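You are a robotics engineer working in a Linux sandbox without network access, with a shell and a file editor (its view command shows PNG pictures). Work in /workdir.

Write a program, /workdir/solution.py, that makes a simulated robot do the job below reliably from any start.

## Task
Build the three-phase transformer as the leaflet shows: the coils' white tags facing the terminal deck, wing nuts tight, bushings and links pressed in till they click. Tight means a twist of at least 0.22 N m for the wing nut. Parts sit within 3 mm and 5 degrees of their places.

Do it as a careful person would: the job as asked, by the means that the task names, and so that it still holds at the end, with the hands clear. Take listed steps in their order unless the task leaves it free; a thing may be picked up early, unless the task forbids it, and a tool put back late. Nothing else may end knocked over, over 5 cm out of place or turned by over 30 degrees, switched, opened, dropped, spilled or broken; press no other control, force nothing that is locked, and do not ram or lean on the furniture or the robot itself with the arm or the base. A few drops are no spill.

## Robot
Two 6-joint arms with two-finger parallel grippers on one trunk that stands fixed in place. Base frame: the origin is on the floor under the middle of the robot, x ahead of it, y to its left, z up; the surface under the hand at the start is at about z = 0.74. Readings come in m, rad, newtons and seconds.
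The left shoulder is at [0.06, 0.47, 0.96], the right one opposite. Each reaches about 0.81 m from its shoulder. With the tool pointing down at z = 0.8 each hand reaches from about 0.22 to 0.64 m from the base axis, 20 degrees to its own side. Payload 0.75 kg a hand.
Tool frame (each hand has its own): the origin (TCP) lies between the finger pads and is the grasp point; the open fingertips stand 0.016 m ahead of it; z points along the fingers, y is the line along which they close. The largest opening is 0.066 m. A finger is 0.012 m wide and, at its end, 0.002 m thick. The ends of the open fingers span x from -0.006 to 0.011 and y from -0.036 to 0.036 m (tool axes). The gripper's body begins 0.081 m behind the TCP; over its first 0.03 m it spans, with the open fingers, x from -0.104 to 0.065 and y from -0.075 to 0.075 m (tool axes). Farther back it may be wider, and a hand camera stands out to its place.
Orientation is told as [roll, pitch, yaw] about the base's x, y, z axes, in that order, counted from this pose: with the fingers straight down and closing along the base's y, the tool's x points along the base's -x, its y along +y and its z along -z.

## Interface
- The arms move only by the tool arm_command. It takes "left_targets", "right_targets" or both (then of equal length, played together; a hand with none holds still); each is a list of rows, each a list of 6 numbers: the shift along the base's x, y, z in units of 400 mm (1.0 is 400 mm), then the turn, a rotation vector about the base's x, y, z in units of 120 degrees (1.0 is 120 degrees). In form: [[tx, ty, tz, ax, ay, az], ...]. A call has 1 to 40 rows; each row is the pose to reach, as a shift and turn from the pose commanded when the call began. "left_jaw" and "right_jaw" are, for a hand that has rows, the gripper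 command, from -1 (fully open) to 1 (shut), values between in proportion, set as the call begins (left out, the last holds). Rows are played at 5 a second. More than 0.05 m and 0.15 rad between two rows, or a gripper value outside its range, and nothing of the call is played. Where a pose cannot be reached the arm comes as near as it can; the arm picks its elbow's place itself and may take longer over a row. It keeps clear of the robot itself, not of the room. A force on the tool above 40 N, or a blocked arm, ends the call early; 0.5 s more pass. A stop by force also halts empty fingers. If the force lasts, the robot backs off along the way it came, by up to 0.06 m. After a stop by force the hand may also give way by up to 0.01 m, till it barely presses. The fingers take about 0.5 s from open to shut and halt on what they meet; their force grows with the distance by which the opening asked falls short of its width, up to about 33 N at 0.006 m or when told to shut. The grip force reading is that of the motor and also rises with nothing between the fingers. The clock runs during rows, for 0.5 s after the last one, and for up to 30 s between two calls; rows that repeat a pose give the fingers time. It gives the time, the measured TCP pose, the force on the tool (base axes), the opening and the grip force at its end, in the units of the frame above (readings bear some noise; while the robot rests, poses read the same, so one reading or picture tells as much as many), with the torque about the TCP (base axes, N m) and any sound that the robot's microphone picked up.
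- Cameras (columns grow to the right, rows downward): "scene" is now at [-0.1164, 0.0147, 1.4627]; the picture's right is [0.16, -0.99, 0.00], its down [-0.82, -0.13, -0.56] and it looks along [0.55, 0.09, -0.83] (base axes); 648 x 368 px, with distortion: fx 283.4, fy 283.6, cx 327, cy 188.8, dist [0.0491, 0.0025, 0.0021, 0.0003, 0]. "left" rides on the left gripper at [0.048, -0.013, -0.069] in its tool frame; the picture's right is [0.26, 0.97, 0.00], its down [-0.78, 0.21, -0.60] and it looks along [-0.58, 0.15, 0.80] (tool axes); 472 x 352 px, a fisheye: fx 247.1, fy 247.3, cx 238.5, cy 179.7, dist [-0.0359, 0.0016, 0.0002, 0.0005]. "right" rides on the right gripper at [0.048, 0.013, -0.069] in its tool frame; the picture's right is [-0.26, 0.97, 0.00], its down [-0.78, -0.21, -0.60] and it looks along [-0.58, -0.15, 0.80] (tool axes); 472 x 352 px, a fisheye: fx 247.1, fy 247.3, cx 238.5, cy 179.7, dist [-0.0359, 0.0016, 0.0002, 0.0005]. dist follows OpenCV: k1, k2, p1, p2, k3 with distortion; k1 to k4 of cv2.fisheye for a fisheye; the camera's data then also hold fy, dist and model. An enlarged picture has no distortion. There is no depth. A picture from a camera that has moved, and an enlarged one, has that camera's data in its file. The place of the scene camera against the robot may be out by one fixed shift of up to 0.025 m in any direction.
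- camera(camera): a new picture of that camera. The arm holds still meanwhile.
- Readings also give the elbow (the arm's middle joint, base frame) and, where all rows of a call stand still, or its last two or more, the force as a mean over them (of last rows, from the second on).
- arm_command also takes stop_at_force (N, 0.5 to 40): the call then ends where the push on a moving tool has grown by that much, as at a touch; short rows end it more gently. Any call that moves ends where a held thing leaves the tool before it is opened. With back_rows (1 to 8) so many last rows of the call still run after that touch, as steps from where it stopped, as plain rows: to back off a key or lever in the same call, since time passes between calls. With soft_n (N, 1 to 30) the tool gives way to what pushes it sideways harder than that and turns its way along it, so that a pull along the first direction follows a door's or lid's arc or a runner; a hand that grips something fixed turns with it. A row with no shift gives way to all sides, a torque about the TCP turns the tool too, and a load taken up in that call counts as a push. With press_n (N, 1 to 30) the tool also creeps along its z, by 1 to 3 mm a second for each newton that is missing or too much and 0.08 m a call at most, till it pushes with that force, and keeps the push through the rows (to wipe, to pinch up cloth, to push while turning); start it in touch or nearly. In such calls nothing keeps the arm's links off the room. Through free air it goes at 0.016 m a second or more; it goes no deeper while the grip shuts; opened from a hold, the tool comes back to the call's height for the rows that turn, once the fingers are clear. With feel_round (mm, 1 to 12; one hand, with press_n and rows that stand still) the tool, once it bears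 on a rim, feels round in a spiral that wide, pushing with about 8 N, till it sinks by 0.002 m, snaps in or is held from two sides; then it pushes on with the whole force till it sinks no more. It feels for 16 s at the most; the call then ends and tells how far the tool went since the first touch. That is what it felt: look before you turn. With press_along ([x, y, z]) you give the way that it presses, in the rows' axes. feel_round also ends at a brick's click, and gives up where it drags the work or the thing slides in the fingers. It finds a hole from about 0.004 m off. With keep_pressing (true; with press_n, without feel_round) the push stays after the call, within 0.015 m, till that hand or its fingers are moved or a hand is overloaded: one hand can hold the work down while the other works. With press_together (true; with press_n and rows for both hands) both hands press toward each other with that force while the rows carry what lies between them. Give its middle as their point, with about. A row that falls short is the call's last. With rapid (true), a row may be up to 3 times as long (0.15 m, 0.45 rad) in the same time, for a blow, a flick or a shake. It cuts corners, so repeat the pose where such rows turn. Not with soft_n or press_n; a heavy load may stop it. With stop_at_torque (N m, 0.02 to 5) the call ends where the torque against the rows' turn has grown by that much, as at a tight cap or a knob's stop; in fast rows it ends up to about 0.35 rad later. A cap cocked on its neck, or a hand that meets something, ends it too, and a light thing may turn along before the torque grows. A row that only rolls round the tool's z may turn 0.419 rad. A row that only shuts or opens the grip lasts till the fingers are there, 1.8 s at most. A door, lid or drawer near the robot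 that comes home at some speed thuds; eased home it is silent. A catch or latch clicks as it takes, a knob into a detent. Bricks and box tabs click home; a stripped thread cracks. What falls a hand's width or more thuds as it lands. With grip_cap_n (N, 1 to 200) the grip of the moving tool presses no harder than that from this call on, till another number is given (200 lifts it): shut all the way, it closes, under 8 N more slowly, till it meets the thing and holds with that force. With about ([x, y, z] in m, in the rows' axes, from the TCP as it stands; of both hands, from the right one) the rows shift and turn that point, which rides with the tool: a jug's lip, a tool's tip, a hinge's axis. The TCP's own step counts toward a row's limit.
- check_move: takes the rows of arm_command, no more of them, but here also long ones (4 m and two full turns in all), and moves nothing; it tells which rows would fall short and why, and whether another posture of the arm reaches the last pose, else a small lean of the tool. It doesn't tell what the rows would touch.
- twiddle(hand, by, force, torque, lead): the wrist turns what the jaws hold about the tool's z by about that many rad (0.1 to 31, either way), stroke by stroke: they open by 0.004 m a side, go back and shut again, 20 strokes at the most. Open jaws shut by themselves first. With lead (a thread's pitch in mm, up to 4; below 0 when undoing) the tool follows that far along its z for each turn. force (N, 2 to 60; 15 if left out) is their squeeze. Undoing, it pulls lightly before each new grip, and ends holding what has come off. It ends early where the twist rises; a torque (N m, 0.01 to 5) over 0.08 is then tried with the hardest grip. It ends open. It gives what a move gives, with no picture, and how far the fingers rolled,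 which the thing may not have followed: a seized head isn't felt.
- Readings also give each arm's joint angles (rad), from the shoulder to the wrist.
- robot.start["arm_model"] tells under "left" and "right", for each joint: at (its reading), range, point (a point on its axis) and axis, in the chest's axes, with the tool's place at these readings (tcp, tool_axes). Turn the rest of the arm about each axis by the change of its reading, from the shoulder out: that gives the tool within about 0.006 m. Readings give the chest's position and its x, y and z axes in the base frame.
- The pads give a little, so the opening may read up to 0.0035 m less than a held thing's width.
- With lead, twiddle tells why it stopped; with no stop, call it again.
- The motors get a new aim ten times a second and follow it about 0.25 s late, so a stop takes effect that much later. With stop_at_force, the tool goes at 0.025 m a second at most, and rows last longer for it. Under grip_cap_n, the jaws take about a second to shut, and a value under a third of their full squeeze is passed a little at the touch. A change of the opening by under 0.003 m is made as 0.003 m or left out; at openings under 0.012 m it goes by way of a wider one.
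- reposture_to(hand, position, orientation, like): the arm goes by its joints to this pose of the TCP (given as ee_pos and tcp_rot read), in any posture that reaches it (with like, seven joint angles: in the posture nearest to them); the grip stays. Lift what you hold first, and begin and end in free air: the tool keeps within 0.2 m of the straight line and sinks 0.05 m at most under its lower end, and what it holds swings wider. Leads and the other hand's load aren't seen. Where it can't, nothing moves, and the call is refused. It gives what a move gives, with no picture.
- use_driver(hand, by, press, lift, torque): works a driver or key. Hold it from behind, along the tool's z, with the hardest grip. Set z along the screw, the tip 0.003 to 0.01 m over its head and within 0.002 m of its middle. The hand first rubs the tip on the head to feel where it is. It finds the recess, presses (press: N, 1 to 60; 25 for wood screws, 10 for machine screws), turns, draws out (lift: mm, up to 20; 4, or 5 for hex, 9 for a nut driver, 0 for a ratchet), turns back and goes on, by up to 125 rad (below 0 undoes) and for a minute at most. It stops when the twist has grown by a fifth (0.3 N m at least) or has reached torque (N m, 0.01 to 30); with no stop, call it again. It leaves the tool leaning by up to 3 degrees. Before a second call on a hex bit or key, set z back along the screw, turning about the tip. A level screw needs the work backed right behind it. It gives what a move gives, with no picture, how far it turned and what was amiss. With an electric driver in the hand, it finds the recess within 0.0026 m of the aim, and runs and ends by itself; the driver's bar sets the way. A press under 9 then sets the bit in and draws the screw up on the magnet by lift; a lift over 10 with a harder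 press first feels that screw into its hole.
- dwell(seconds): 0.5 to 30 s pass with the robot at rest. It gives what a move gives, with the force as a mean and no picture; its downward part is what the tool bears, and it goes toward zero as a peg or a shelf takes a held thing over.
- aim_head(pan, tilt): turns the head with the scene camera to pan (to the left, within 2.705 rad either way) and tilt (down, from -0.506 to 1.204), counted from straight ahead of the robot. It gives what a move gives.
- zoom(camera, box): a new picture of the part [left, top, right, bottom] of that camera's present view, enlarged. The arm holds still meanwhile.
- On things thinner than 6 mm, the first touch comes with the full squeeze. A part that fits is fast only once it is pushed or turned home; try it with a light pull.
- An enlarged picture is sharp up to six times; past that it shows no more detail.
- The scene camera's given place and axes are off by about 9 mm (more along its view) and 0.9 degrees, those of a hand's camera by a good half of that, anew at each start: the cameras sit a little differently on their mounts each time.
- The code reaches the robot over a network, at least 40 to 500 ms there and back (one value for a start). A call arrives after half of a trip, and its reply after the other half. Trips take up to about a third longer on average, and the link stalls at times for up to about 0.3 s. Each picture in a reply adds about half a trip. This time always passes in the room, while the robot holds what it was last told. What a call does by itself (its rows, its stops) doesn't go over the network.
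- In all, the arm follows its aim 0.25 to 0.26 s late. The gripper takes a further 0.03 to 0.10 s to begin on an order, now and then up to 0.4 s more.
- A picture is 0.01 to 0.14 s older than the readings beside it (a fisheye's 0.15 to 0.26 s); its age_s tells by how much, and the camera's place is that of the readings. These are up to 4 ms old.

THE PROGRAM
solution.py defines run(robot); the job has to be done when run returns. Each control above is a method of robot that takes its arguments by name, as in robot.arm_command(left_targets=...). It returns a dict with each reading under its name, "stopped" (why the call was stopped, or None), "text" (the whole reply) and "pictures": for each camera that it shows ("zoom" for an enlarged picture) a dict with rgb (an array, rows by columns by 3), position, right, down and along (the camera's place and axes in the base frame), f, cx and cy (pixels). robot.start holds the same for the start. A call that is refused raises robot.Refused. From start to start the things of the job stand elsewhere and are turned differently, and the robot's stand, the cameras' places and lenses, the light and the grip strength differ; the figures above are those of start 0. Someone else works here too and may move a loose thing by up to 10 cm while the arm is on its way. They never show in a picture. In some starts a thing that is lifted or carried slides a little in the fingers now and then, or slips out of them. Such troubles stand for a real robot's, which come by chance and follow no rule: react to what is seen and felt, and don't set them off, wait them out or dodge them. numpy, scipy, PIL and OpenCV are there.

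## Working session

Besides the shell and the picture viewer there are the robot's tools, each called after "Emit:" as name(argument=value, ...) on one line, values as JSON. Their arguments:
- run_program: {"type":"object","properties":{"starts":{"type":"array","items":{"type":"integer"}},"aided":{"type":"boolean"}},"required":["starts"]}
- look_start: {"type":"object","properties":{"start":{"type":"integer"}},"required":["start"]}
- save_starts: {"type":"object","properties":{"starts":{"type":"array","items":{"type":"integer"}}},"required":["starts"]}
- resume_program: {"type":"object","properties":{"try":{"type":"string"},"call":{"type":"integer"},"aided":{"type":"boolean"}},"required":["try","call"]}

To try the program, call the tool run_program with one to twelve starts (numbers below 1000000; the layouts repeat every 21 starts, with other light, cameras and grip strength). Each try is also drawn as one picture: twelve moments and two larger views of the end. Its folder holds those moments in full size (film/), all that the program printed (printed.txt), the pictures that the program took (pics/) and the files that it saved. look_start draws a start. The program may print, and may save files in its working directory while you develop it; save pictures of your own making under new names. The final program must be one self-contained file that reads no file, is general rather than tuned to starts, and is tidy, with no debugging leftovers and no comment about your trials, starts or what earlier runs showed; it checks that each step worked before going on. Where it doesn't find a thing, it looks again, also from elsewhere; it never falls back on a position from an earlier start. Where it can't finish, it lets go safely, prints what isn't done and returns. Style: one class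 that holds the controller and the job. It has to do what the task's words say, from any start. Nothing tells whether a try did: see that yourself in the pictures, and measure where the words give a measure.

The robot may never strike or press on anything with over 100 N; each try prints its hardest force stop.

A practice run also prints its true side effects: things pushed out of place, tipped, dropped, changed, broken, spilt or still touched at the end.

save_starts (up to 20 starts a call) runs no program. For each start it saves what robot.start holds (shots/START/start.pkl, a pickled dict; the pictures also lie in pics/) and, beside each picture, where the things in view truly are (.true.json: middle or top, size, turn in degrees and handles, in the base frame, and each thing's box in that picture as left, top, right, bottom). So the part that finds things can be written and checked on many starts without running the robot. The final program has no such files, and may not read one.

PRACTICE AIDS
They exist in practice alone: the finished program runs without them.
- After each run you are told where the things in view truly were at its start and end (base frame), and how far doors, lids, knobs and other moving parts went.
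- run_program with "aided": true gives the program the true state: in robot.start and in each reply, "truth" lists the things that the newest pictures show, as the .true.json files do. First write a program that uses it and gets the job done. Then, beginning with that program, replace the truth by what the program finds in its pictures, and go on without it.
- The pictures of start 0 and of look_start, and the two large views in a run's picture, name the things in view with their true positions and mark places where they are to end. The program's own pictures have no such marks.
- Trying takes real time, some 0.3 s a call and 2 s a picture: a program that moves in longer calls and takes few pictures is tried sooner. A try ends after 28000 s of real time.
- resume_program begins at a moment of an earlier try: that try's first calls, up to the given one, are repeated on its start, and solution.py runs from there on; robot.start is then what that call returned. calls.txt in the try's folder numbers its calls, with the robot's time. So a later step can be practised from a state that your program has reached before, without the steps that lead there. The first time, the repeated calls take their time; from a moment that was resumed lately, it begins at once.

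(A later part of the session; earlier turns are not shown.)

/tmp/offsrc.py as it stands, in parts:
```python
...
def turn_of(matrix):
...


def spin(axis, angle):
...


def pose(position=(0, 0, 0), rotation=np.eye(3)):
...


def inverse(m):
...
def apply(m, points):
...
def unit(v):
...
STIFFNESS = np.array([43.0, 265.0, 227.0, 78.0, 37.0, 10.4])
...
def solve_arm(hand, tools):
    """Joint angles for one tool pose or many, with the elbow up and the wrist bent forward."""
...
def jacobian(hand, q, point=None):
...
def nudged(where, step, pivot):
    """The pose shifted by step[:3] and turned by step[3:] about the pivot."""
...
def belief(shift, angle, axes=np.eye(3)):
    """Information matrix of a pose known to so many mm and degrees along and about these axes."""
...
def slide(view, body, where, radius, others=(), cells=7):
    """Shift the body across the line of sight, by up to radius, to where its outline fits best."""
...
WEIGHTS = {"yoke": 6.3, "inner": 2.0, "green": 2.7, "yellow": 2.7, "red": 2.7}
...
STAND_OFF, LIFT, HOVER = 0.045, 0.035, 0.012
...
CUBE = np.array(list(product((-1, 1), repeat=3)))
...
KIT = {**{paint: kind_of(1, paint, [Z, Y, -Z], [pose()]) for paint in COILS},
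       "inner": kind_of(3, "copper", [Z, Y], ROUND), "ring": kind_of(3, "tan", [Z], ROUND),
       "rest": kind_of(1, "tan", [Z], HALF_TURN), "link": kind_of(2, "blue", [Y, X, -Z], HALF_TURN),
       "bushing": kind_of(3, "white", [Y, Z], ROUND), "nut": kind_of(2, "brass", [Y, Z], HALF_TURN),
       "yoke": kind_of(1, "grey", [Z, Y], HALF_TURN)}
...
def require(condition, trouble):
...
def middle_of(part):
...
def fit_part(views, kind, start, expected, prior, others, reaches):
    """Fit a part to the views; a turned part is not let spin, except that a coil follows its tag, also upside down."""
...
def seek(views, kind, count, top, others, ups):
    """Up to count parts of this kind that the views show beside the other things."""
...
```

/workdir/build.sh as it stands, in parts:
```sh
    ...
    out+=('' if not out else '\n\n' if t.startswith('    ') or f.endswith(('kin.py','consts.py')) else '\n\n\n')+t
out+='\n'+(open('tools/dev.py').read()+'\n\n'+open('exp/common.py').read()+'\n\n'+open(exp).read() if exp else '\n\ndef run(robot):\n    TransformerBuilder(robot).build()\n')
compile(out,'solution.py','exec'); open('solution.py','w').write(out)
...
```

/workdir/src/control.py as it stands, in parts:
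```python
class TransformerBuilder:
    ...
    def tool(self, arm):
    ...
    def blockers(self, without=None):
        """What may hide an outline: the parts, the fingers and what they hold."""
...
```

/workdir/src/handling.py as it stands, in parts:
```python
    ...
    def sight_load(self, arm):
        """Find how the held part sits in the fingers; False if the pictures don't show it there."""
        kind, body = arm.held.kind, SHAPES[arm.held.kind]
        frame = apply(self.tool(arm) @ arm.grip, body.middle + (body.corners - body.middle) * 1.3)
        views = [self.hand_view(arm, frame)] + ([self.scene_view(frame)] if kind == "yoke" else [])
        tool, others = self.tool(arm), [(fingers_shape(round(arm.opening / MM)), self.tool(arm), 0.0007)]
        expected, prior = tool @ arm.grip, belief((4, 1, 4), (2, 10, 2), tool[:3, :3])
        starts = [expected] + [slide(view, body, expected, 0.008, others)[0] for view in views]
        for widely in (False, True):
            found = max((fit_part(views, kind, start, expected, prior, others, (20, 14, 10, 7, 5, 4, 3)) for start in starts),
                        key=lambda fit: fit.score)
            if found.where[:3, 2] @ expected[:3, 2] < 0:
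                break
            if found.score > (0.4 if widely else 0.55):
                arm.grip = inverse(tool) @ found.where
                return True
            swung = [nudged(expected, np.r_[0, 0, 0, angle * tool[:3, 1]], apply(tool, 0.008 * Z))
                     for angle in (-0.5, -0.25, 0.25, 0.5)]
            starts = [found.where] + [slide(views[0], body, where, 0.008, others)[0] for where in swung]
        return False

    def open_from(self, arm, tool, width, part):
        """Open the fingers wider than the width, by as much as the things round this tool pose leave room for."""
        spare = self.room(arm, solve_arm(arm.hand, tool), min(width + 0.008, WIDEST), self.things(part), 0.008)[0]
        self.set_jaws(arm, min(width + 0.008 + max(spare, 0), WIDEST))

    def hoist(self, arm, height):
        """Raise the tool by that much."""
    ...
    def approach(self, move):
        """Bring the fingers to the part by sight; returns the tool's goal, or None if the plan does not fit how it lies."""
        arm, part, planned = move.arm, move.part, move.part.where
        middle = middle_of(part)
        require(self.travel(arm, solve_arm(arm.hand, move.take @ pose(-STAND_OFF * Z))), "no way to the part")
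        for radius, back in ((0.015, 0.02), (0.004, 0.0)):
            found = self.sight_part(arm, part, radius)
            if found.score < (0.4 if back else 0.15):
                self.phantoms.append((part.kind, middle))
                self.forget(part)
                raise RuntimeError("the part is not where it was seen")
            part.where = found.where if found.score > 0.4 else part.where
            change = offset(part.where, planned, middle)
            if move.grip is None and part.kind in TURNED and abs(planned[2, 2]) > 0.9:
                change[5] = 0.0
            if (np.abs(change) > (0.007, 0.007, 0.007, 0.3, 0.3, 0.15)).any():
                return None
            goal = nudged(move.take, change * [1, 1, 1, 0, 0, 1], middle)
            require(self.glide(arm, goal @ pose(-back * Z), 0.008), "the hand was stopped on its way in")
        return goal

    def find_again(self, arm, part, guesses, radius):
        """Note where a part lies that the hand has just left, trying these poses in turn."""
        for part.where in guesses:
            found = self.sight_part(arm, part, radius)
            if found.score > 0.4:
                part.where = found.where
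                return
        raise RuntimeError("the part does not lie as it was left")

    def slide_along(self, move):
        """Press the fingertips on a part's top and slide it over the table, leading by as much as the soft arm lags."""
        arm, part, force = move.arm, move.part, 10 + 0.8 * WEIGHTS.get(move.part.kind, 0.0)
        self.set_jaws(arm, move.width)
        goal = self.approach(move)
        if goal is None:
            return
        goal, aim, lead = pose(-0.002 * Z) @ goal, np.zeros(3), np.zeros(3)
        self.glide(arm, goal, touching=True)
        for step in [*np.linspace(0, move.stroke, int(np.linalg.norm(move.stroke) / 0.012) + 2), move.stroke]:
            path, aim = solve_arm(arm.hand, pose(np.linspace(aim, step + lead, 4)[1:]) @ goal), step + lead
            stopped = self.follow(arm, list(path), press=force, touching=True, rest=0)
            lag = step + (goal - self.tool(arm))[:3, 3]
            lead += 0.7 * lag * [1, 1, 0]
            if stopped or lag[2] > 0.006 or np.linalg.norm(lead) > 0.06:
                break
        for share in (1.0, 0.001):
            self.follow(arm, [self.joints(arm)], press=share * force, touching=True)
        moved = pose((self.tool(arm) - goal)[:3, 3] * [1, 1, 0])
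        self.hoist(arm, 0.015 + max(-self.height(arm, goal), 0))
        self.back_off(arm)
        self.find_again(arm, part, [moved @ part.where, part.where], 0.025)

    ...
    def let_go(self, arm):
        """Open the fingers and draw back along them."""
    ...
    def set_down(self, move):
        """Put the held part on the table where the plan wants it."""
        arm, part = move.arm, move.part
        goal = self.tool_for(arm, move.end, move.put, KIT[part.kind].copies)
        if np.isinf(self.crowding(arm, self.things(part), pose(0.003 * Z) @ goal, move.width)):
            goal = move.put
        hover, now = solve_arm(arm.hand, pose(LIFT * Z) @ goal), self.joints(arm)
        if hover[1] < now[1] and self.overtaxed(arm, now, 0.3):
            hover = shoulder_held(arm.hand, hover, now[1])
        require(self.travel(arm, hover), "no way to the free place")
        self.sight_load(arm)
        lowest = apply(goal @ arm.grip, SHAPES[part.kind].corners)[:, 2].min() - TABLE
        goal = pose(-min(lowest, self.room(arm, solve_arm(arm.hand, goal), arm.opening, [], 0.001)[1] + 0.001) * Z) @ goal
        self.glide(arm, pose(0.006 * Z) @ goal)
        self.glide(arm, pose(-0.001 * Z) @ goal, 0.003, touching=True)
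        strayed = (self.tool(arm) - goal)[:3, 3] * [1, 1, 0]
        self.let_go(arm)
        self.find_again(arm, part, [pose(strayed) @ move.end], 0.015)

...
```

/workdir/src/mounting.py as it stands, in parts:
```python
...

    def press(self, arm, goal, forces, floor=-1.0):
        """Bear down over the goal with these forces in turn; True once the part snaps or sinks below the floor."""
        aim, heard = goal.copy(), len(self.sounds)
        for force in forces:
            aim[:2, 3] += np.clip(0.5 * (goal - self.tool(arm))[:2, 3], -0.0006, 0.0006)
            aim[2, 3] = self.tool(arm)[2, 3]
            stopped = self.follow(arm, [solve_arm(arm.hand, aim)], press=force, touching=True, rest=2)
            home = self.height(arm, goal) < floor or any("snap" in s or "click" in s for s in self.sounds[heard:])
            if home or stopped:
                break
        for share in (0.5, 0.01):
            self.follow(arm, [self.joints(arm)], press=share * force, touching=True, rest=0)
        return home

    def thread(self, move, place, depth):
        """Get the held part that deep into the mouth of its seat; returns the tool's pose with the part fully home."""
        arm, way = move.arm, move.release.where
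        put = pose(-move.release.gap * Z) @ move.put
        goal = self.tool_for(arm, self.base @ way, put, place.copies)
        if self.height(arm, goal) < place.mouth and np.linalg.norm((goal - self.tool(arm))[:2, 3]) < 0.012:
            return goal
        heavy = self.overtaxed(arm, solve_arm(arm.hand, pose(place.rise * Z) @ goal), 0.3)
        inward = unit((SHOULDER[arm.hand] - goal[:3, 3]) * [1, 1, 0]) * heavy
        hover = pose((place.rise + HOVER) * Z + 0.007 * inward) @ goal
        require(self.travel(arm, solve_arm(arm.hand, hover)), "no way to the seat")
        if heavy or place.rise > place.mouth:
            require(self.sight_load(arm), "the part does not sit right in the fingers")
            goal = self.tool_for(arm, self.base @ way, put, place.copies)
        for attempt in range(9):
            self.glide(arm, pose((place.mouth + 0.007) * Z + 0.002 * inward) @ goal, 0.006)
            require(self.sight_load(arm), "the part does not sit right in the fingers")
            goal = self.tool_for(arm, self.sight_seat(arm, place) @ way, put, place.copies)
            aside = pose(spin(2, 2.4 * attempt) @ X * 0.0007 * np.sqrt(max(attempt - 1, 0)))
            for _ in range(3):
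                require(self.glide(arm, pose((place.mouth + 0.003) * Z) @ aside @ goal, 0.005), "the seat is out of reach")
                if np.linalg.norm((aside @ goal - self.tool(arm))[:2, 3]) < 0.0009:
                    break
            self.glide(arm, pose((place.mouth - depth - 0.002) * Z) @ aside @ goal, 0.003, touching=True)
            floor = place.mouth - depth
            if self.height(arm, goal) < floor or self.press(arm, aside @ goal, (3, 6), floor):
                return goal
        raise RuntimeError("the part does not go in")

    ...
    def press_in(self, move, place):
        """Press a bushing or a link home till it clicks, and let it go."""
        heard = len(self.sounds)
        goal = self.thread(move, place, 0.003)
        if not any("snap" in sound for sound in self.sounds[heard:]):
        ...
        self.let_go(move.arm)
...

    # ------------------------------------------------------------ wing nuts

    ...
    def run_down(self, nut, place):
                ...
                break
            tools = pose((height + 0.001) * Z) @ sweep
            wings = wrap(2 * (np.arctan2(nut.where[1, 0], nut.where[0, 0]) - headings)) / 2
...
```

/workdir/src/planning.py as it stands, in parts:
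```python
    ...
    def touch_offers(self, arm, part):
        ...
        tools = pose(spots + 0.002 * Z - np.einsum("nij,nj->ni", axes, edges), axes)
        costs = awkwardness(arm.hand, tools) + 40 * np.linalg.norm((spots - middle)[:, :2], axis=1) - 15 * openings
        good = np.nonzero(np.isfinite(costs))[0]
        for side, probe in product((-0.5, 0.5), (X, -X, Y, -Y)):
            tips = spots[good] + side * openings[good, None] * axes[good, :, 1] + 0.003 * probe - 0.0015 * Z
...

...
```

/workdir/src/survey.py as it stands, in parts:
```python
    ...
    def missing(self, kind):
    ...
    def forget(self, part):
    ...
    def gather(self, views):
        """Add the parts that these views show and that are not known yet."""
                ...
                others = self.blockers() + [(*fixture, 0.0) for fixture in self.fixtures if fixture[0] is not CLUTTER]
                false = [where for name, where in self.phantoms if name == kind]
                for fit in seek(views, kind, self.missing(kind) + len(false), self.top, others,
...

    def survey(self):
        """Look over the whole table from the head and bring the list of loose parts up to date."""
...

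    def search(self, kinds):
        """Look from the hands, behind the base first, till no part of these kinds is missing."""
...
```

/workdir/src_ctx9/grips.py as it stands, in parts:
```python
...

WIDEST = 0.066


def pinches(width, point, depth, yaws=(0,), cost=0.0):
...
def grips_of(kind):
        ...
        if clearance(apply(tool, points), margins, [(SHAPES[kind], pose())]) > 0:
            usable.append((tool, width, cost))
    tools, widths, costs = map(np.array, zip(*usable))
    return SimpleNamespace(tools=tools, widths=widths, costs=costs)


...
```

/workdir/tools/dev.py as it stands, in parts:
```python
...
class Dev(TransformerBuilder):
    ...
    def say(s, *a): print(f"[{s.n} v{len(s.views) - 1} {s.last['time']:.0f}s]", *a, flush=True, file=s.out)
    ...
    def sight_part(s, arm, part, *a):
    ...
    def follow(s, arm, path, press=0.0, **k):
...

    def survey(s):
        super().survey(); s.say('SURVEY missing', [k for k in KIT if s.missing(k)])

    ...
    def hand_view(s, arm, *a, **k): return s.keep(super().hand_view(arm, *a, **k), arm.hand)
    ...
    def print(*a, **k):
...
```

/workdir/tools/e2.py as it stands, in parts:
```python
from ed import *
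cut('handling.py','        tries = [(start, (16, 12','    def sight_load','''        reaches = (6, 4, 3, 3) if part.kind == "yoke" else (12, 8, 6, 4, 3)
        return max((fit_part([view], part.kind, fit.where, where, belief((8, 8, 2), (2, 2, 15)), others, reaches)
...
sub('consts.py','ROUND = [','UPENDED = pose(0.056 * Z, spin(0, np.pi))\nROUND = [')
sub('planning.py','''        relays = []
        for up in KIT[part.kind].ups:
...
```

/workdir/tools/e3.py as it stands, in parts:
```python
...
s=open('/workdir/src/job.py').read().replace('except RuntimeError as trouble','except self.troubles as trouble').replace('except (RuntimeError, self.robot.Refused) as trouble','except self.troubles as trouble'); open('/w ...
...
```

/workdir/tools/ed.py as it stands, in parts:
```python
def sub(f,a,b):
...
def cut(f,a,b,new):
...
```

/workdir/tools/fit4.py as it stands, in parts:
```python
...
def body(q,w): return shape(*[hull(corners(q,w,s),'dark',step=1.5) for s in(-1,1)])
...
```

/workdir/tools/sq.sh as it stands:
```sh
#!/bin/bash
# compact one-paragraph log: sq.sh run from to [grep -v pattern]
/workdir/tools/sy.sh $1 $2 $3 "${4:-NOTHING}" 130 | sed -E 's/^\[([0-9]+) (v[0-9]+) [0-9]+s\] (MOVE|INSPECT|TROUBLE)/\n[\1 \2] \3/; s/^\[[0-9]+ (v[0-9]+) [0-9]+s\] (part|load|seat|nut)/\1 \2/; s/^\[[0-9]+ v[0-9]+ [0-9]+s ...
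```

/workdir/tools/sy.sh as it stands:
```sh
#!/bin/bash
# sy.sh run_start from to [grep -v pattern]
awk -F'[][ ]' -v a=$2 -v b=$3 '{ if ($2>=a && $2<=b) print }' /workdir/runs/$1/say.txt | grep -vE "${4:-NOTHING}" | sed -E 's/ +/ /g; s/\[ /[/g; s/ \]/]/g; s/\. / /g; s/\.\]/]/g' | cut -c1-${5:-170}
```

View /workdir/v/t0.png

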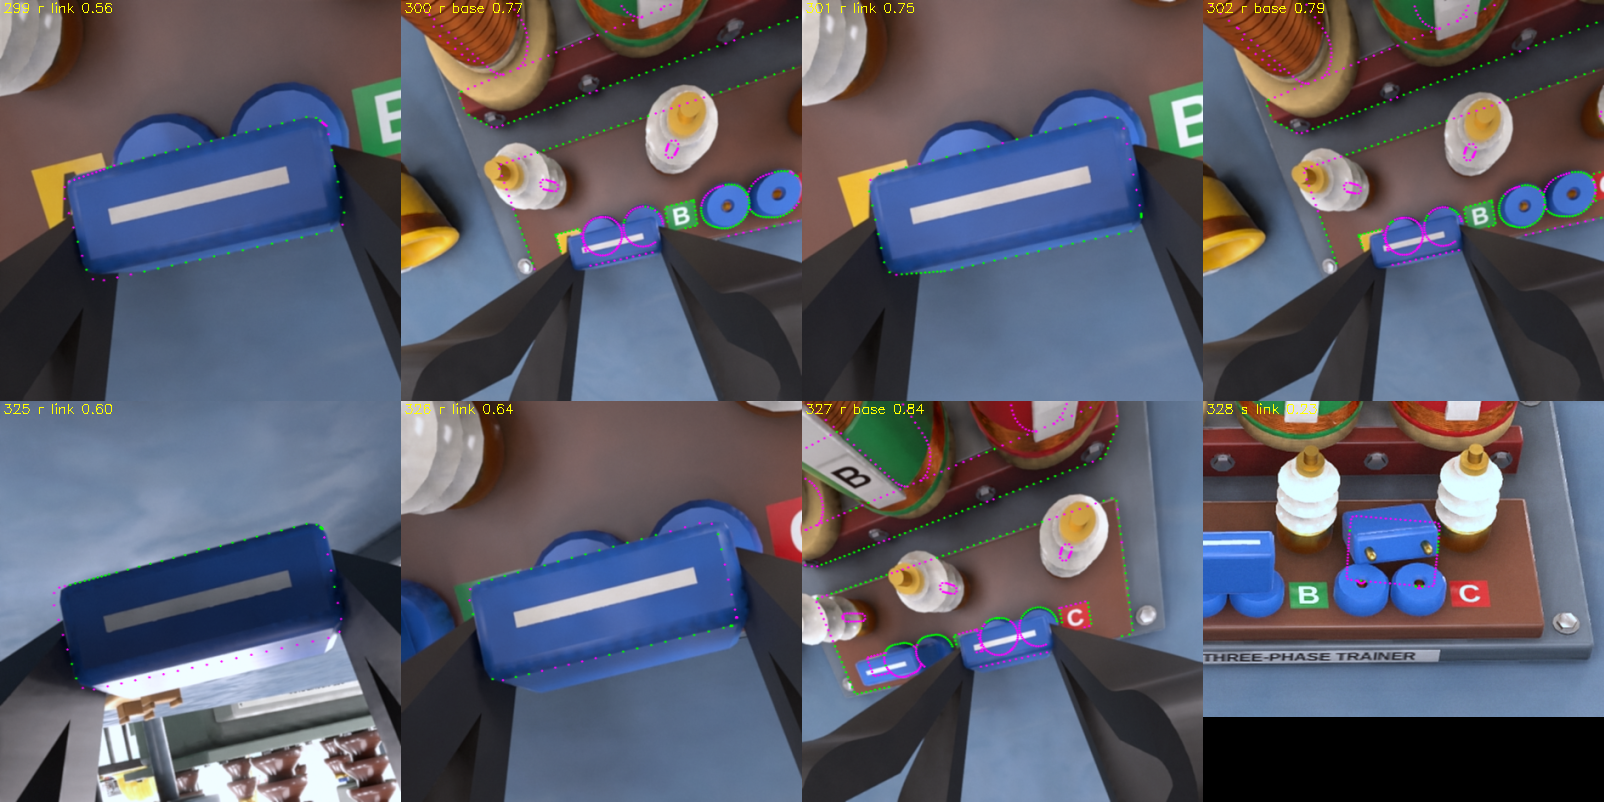

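```bash
cd /workdir/tools && cat > nuts.py <<'E'
"""nuts.py run...: nut strokes"""
import sys,re
for run in sys.argv[1:]:
    out=[run]; last=None; on=False
    for l in open(f'../runs/{run}/say.txt'):
        if 'sweep' in l: out.append('\n '+l[l.index('sweep'):][:16].split('[')[0]); last=None; on=True
        elif 'MOVE' in l or 'INSPECT' in l: on=False
        elif not on: pass
        elif ' nut True' in l or ' nut False' in l:
            yaw,z=map(float,re.search(r'yaw (\S+) z (\S+)',l).groups())
            if last is not None: out.append(f'>{(last-yaw+10)%180-10:.0f}'+('?' if 'False' in l else '')+(f' z{z}' if z<1.5 else '')+'|')
            last=yaw
        elif 'shut w' in l: out.append('w'+l.split('shut w')[1].split()[0].split('.')[0])
        elif 'robot:' in l: out.append('<'+l.split('hand): ')[-1][:18]+'>')
        elif ' stroke ' in l:
            t=[float(a) for a in re.findall(r'-?\d+\.\d*',l.split('twists')[1].split(']')[0])]; dz=l.split('dz')[-1].strip() if 'dz' in l else '0'
            if t and max(t)>0.15: out.append(f'T{max(t)}'+('!' if 'True' in l else ''))
            if abs(float(dz))>2.5: out.append('dz'+dz)
    print(' '.join(out).replace(' >','>').replace('| ','|'))
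E
python nuts.py 026_start0 026_start1 026_start8 | fold -w 900; ./sq.sh 026_start8 705 722
```

```text
026_start0 
 sweep right 96  w14 T0.16>95|w24>148|w33>44|w14>132|w14>40|w14>142|w33 <the held thing lef>>-5|w14>46|w14>137|w14>41|w14>142|w34 <the held thing lef>>9|w34>98|w14>97|w34 T0.19>101|w14>99|w14 dz3.5>132|w14>41|w14 T0.16>141 z1.4|w14>40 z0.9|w14 T0.16>140 z0.7|w14>39 z0.6|w14 T0.17>143 z0.3|w34 T0.16>45 z0.3|w14 T0.52! dz3.9>45 z0.0|
 sweep right 156 >0|w14 dz-3.0>155|w14>0|w14>6|w14>-2|w14>-3|w14>-2|w14 dz-5.6>2|w14>2|w14>-2 z1.3|>0|w14 T0.16 dz-3.6>1 z0.9|w14>-1 z0.6|w14 T0.52!>155 z-0.1|
026_start1 
 sweep right 132  w14>96|w14>144|w14>6|w14>-3|w14 dz-3.2>-2|w14>3|w14>-4|w14>2|w14>3|w14>3|w14>-7 z1.1|w14>2 z0.2|w14 T0.45! dz5.5>84 z0.1|
 sweep right 156  w33>108|w14>155|w14>154|w14>3|w14 T0.16>-4|w14>0|w14>1|w14>1|w14>4|w14 dz-2.7>-6 z1.4|w14>5 z0.8|w14>-5 z0.3|w14 T0.54!>142 z0.0|
026_start8 
 sweep left 120  w34>121|w14>110|w15 dz-2.7>134|w34>120|w14>102|>0|>0|w14>135|w34>120|w14>102|w14>144|w33>125|w14>89|>0|w14>147|w3 <the force on the t> T0.2>124|w14>94|w14>140|w34>123 z1.1|w14>95 z0.8|w14 T0.55!>135 z0.3|
 sweep right 108  w14>106|w14 dz-3.6>134|w34>107|w14 dz-4.8>107|w14>150|w34>109|w14>0?|w14>69|w34>109|w14 dz-5.5>106|w14 T0.16 dz-2.6>141|w34>110|w14 T0.16>106|w14>146 z1.0|w34 T0.16>108 z0.9|w14>107 z0.4|w14 T0.16>145 z0.0|w34 T0.25>84 z-0.1|w14 T0.46!>4 z0.2|
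stroke 120 tight False twists [-0.07 0.09 0.08 0.07 0.03 0.06] calls 12 dz -1.2; v187 nut True 0.49 yaw 103 z 2.4 [('TRUE', [570, 88, 886], 101.0, 0)]; g [0.2 -0.4 1.1] [-0 -3 7] F [-3 3 0] w48.0; shut w 3.0 g 33.5 T [0.09 -0.15 0.22];  ['stopped in row 2 (left hand): the force on the tool passed its limit at 40 N (the readings a; stroke 120 tight False twists [0.2 0.01 0.06 -0.01 0.09 -0.05] calls 7 dz 1.7; v188 nut True 0.77 yaw 159 z 1.6 [('TRUE', [570, 88, 886], -21.0, 0)]; g [-1.9 0.5 -3.1] [7 13 -0] F [-4 3 1] w48.5; g [1.5 -1.1 3.5] [-7 -8 -3] F [3 -3 -1] w48.5; 
```

```bash
cd /workdir/runs && for r in 025_start0 025_start2 026_start1 026_start8; do awk '/MOVE/{on=($5=="link" && $7=="seat"); if(on) printf "\n"} on&&/push/{gsub(/[\[\]]/," "); printf "%s:%s ", $5, $8} on&&/snap/{printf "SNAP "}' $r/say.txt; done; cd ../tools; python vw.py 026_start1 214,216,223,234,243,251 6 0.65
```

```text
4:4.6 7:4.6 10:4.6 13:3.1 16:0.5 SNAP 19:-1.2 
3:5.2 4:3.9 7:3.7 10:3.7 13:3.5 SNAP 16:-0.4 
4:3.1 7:2.9 10:2.8 13:-1.1 SNAP 16:-2.8 
4:4.4 7:3.6 10:1. 13:-0.9 16:-1.4 SNAP 19:-2.1 
3:5.6 6:5.7 
4:2.3 7:0.5 10:-0.2 SNAP 13:-1.8 
4:3.3 7:2.7 10:1.4 13:-1.2 SNAP 16:-3.1 
4:1.6 7:-0.6 10:-2. SNAP 13:-3.2 
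4:0.4 7:-1.6 10:-2.1 SNAP 13:-3.1 
```

View /workdir/v/t0.png

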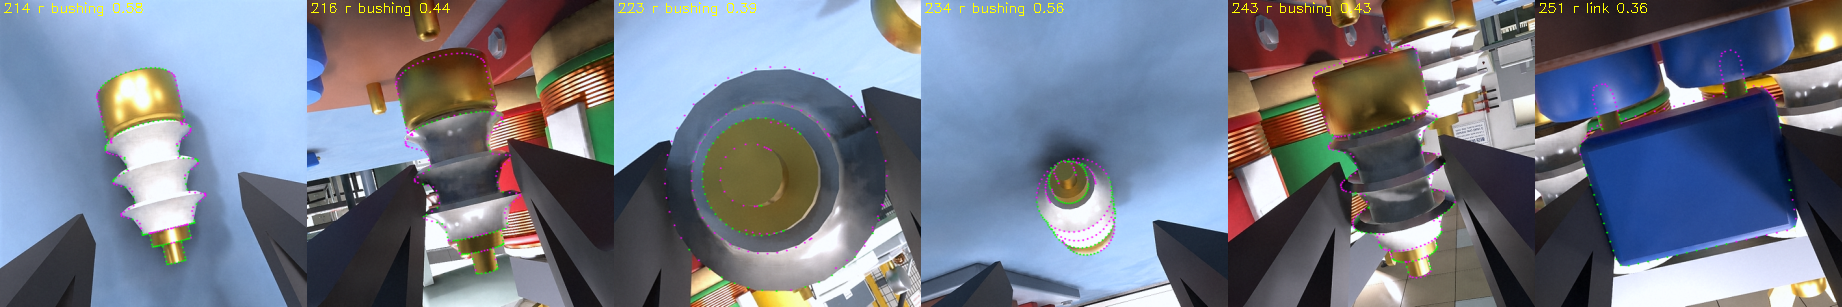

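```bash
cd /workdir/tools && cat > e_.py <<'E'
from ed import *
# in-hand sighting
cut('handling.py','''        tool, others = self.tool(arm), [(fingers_shape''','''    def open_from''','''        tool, others = self.tool(arm), self.blockers(arm.held)
        expected, reaches = tool @ arm.grip, (20, 14, 10, 7, 5, 4, 3)

        def fits_from(starts, pitch):
            prior = belief((4, 1, 4), (2, pitch, 2), tool[:3, :3])
            return [fit_part(views, kind, start, expected, prior, others, reaches) for start in starts]

        def merit(fit):
            return fit.score - 0.6 * abs(turn_of(inverse(expected) @ fit.where) @ arm.grip[1, :3]) * (fit.score < 0.8)

        starts = [expected] + [slide(view, body, expected, 0.008, others)[0] for view in views]
        fits = fits_from(starts, 10) + fits_from(starts, 0.1)
        if max(map(merit, fits)) < 0.55:
            swung = [nudged(expected, np.r_[0, 0, 0, angle * tool[:3, 1]], apply(tool, 0.008 * Z))
                     for angle in (-0.5, -0.25, 0.25, 0.5)]
            fits += fits_from([slide(views[0], body, where, 0.008, others)[0] for where in swung], 10)
        best = max(fits, key=lambda fit: fit.score)
        found = best if best.where[:3, 2] @ expected[:3, 2] < 0 else max(fits, key=merit)
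        unmoved = np.abs(apply(found.where - expected, body.corners)).max() < 0.002
        if found.where[:3, 2] @ expected[:3, 2] < 0 or found.score < (0.3 if unmoved else 0.4):
            return False
        arm.grip = inverse(tool) @ found.where
        return True

''')
# wider look when a part is not as thought
sub('handling.py','''                self.phantoms.append((part.kind, middle))
                self.forget(part)
                raise RuntimeError("the part is not where it was seen")
''','''                self.phantoms.append(part)
                self.look_round(arm, part)
                return None
''')
cut('handling.py','''    def find_again''','''    def slide_along''','''    def look_round(self, arm, part):
        """Seek a part that does not lie as was thought in a wider picture from the hand."""
        self.forget(part)
        self.gather([self.hand_view(arm, middle_of(part) + CUBE * (0.09, 0.09, 0.03))])
        require(not self.missing(part.kind), "the part is not where it was thought to be")

    def find_again(self, arm, part, expected, radius):
        """Note where a part lies that the hand has just left."""
        part.where = expected
        found = self.sight_part(arm, part, radius)
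        part.where = found.where
        if found.score < 0.4:
            self.look_round(arm, part)

''')
sub('handling.py','[moved @ part.where, part.where], 0.025','moved @ part.where, 0.025')
sub('handling.py','[pose(strayed) @ move.end], 0.015','pose(strayed) @ move.end, 0.015')
cut('survey.py','''                false = [where for name''','''    def survey''','''                false = [part for part in self.phantoms if part.kind == kind]
                for fit in seek(views, kind, self.missing(kind) + len(false), self.top, others,
                                KIT[kind].ups[:1] if usual else KIT[kind].ups):
                    disproved = sum(np.linalg.norm(middle_of(fit) - middle_of(part)) < 0.012
                                    and abs(fit.where[:3, 2] @ part.where[:3, 2]) > 0.9 for part in false)
                    if self.missing(kind) and disproved < 2 and fit.merit > 0.6 * usual:
                        self.parts.append(SimpleNamespace(kind=kind, where=fit.where, perch=None, seat=None))

''')
# slides
cut('handling.py','''        for step in [*np.linspace''','''            lag = step''','''        drag = 0.2 * (force + WEIGHTS.get(part.kind, 0.0)) * unit(move.stroke)
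        for step in [*np.linspace(0, move.stroke, int(np.linalg.norm(move.stroke) / 0.009) + 2), move.stroke]:
            path, aim = solve_arm(arm.hand, pose(np.linspace(aim, step + lead, 4)[1:]) @ goal), step + lead
            pull = drag @ jacobian(arm.hand, path[0])[:3] / STIFFNESS * step.any()
            stopped = self.follow(arm, list(path + pull), press=force, touching=True, rest=0)
''')
sub('planning.py','''- 15 * openings
''','''- 15 * openings
        costs += 8 * np.maximum(np.abs(tilt) - 0.7, 0)
''')
# grips that let the camera see the part's slant
sub('grips.py','''            usable.append((tool, width, cost))
''','''            overhead = max(1 - np.linalg.norm(apply(tool, HAND_CAMERA)[:2]) / 0.04, 0)
            usable.append((tool, width, cost + overhead * (kind in ("nut", "bushing", "link"))))
''')
sub('grips.py','''WIDEST = 0.066
''','''WIDEST = 0.066
HAND_CAMERA = np.array([0.048, 0.0, -0.069])
''')
# pressing in
sub('mounting.py','def thread(self, move, place, depth):','def thread(self, move, place, depth, tried=0):')
sub('mounting.py','for attempt in range(9):','for attempt in range(tried, tried + 9):')
sub('mounting.py','''            aside = pose(spin(2, 2.4 * attempt) @ X * 0.0007 * np.sqrt(max(attempt - 1, 0)))''',
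'''            spread = (0.0014 if place.kind == "link" else 0.0007) * np.sqrt(max(attempt - 1, 0))
            aside = pose(spin(2, 2.4 * attempt) @ X * spread * (1, 0.7, 0))''')
cut('mounting.py','''        """Press a bushing or a link home''','''    # ------------------------------------------------------------ wing''','''        """Press a bushing or a link home till it clicks, and let it go; a link that does not click is drawn out again."""
        arm, heard = move.arm, len(self.sounds)
        for tried, most in enumerate((25, 28, 31) if place.kind == "link" else (28,)):
            if tried:
                self.hoist(arm, place.rise + HOVER)
            goal = self.thread(move, place, 0.003, tried)
            if not self.clicked(heard):
                self.press(arm, goal, np.arange(4, most + 1, 3))
            place.fast = self.clicked(heard)
            if place.fast:
                break
        require(place.fast or place.kind == "bushing", "the part does not click")
        self.let_go(arm)

''')
sub('mounting.py','''any("snap" in s or "click" in s for s in self.sounds[heard:])''','''self.clicked(heard)''')
sub('mounting.py','''    def press(self''','''    def clicked(self, heard):
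        """Whether, after so many sounds, something has snapped home and not popped out again."""
        since = "".join(self.sounds[heard:]).split("pop")[-1]
        return "snap" in since or "click" in since

    def press(self''')
sub('mounting.py','pose((height + 0.001) * Z) @ sweep','pose((0.6 * height + 0.0005) * Z) @ sweep')
sub('tools/dev.py','''    def survey(s):''','''    def look_round(s, arm, part):
        s.say('TROUBLE look round', part.kind); super().look_round(arm, part)

    def survey(s):''')
E
python e_.py; cd ..; ./build.sh exp/full.py; cat tools/lv.py tools/fd4.py | head -60
```

```text
"""logged views: for r,v in views_of(run_glob, kind)"""
from off import *
import glob
def view_of(r):
    rgb=cv2.imdecode(r['rgb'],1); return SimpleNamespace(rgb=(rgb/255).astype(np.float32),where=r['where'],f=r['f'],centre=r['centre'],size=np.array(rgb.shape[1::-1]),blurred={})
def others_of(r,kind,near):
    P=r['parts']; me=min((p for p in P if p['kind']==kind),key=lambda p:np.linalg.norm(p['where'][:3,3]-near[:3,3]),default=None)
    return me,[(BASE,r['base'],0.001)]+[(SHAPES[p['kind']],p['where'],0.001) for p in P if p is not me]+[(fingers_shape(round(o/MM)),t,0.001) for o,t in zip(r['openings'],r['tools'])]
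def views_of(pat,kinds):
    for d in sorted(glob.glob(f'/workdir/runs/{pat}/views.pkl')):
        for i,r in enumerate(pickle.load(open(d,'rb'))):
            if r['fits'] and r['fits'][0][0] in kinds and len({f[0] for f in r['fits']})==1: yield d.split('/')[-2],i,r
from fd1 import *
for k in map(int,sys.argv[1:]):
    vs,b,r=fixed_views(k); T=truth(k); t0=time.time(); others=[(BASE,b,0.001),(LEAFLET,b,0),(*PLATFORM,0)]; top=table_top(vs); P=[]
    for kind in KIT:
        f=seek(vs,kind,KIT[kind].count,top,others,KIT[kind].ups[:1]); P+=f; others+=[(SHAPES[kind],p.where,0.001) for p in f]
    near=lambda p:min([t for t in T if t[0]==p.kind] or [(0,np.zeros(3),0)],key=lambda t:np.linalg.norm(t[1]-middle_of(p)))
    sh=np.median([middle_of(p)-near(p)[1] for p in P],0); out=[]
    for p in P:
        e=np.linalg.norm((middle_of(p)-near(p)[1]-sh)[:2])*1000; y=np.degrees(np.arctan2(p.where[1,0],p.where[0,0]))
        dy=(y-near(p)[2]+180)%360-180
        out.append(f"{p.kind[:2]}{p.merit*100:.0f}"+('' if e<5 else f'!{e:.0f}' if e<60 else '?')+(f'({dy:.0f})' if p.kind not in('ring','inner','rest') and e<60 else ''))
    print(k,len(P),' '.join(out),f't{time.time()-t0:.0f}')
    pickle.dump((b,P,top),open(f'../v/found{k}.pkl','wb'))
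```

```bash
cd /workdir && ls && wc -l src/*.py && cat exp/full.py
```

```text
__pycache__
build.sh
exp
pics
runs
shots
solution.py
src
src_ctx6
src_ctx7
src_ctx8
src_ctx9
start0
tools
v
    40 src/consts.py
   334 src/control.py
   170 src/finding.py
    88 src/grips.py
   198 src/handling.py
    11 src/head.py
   125 src/job.py
   142 src/kin.py
   116 src/models.py
   183 src/mounting.py
   282 src/planning.py
   151 src/shapes.py
    94 src/survey.py
   188 src/vision.py
  2122 total
def experiment(s):
    s.build()
```

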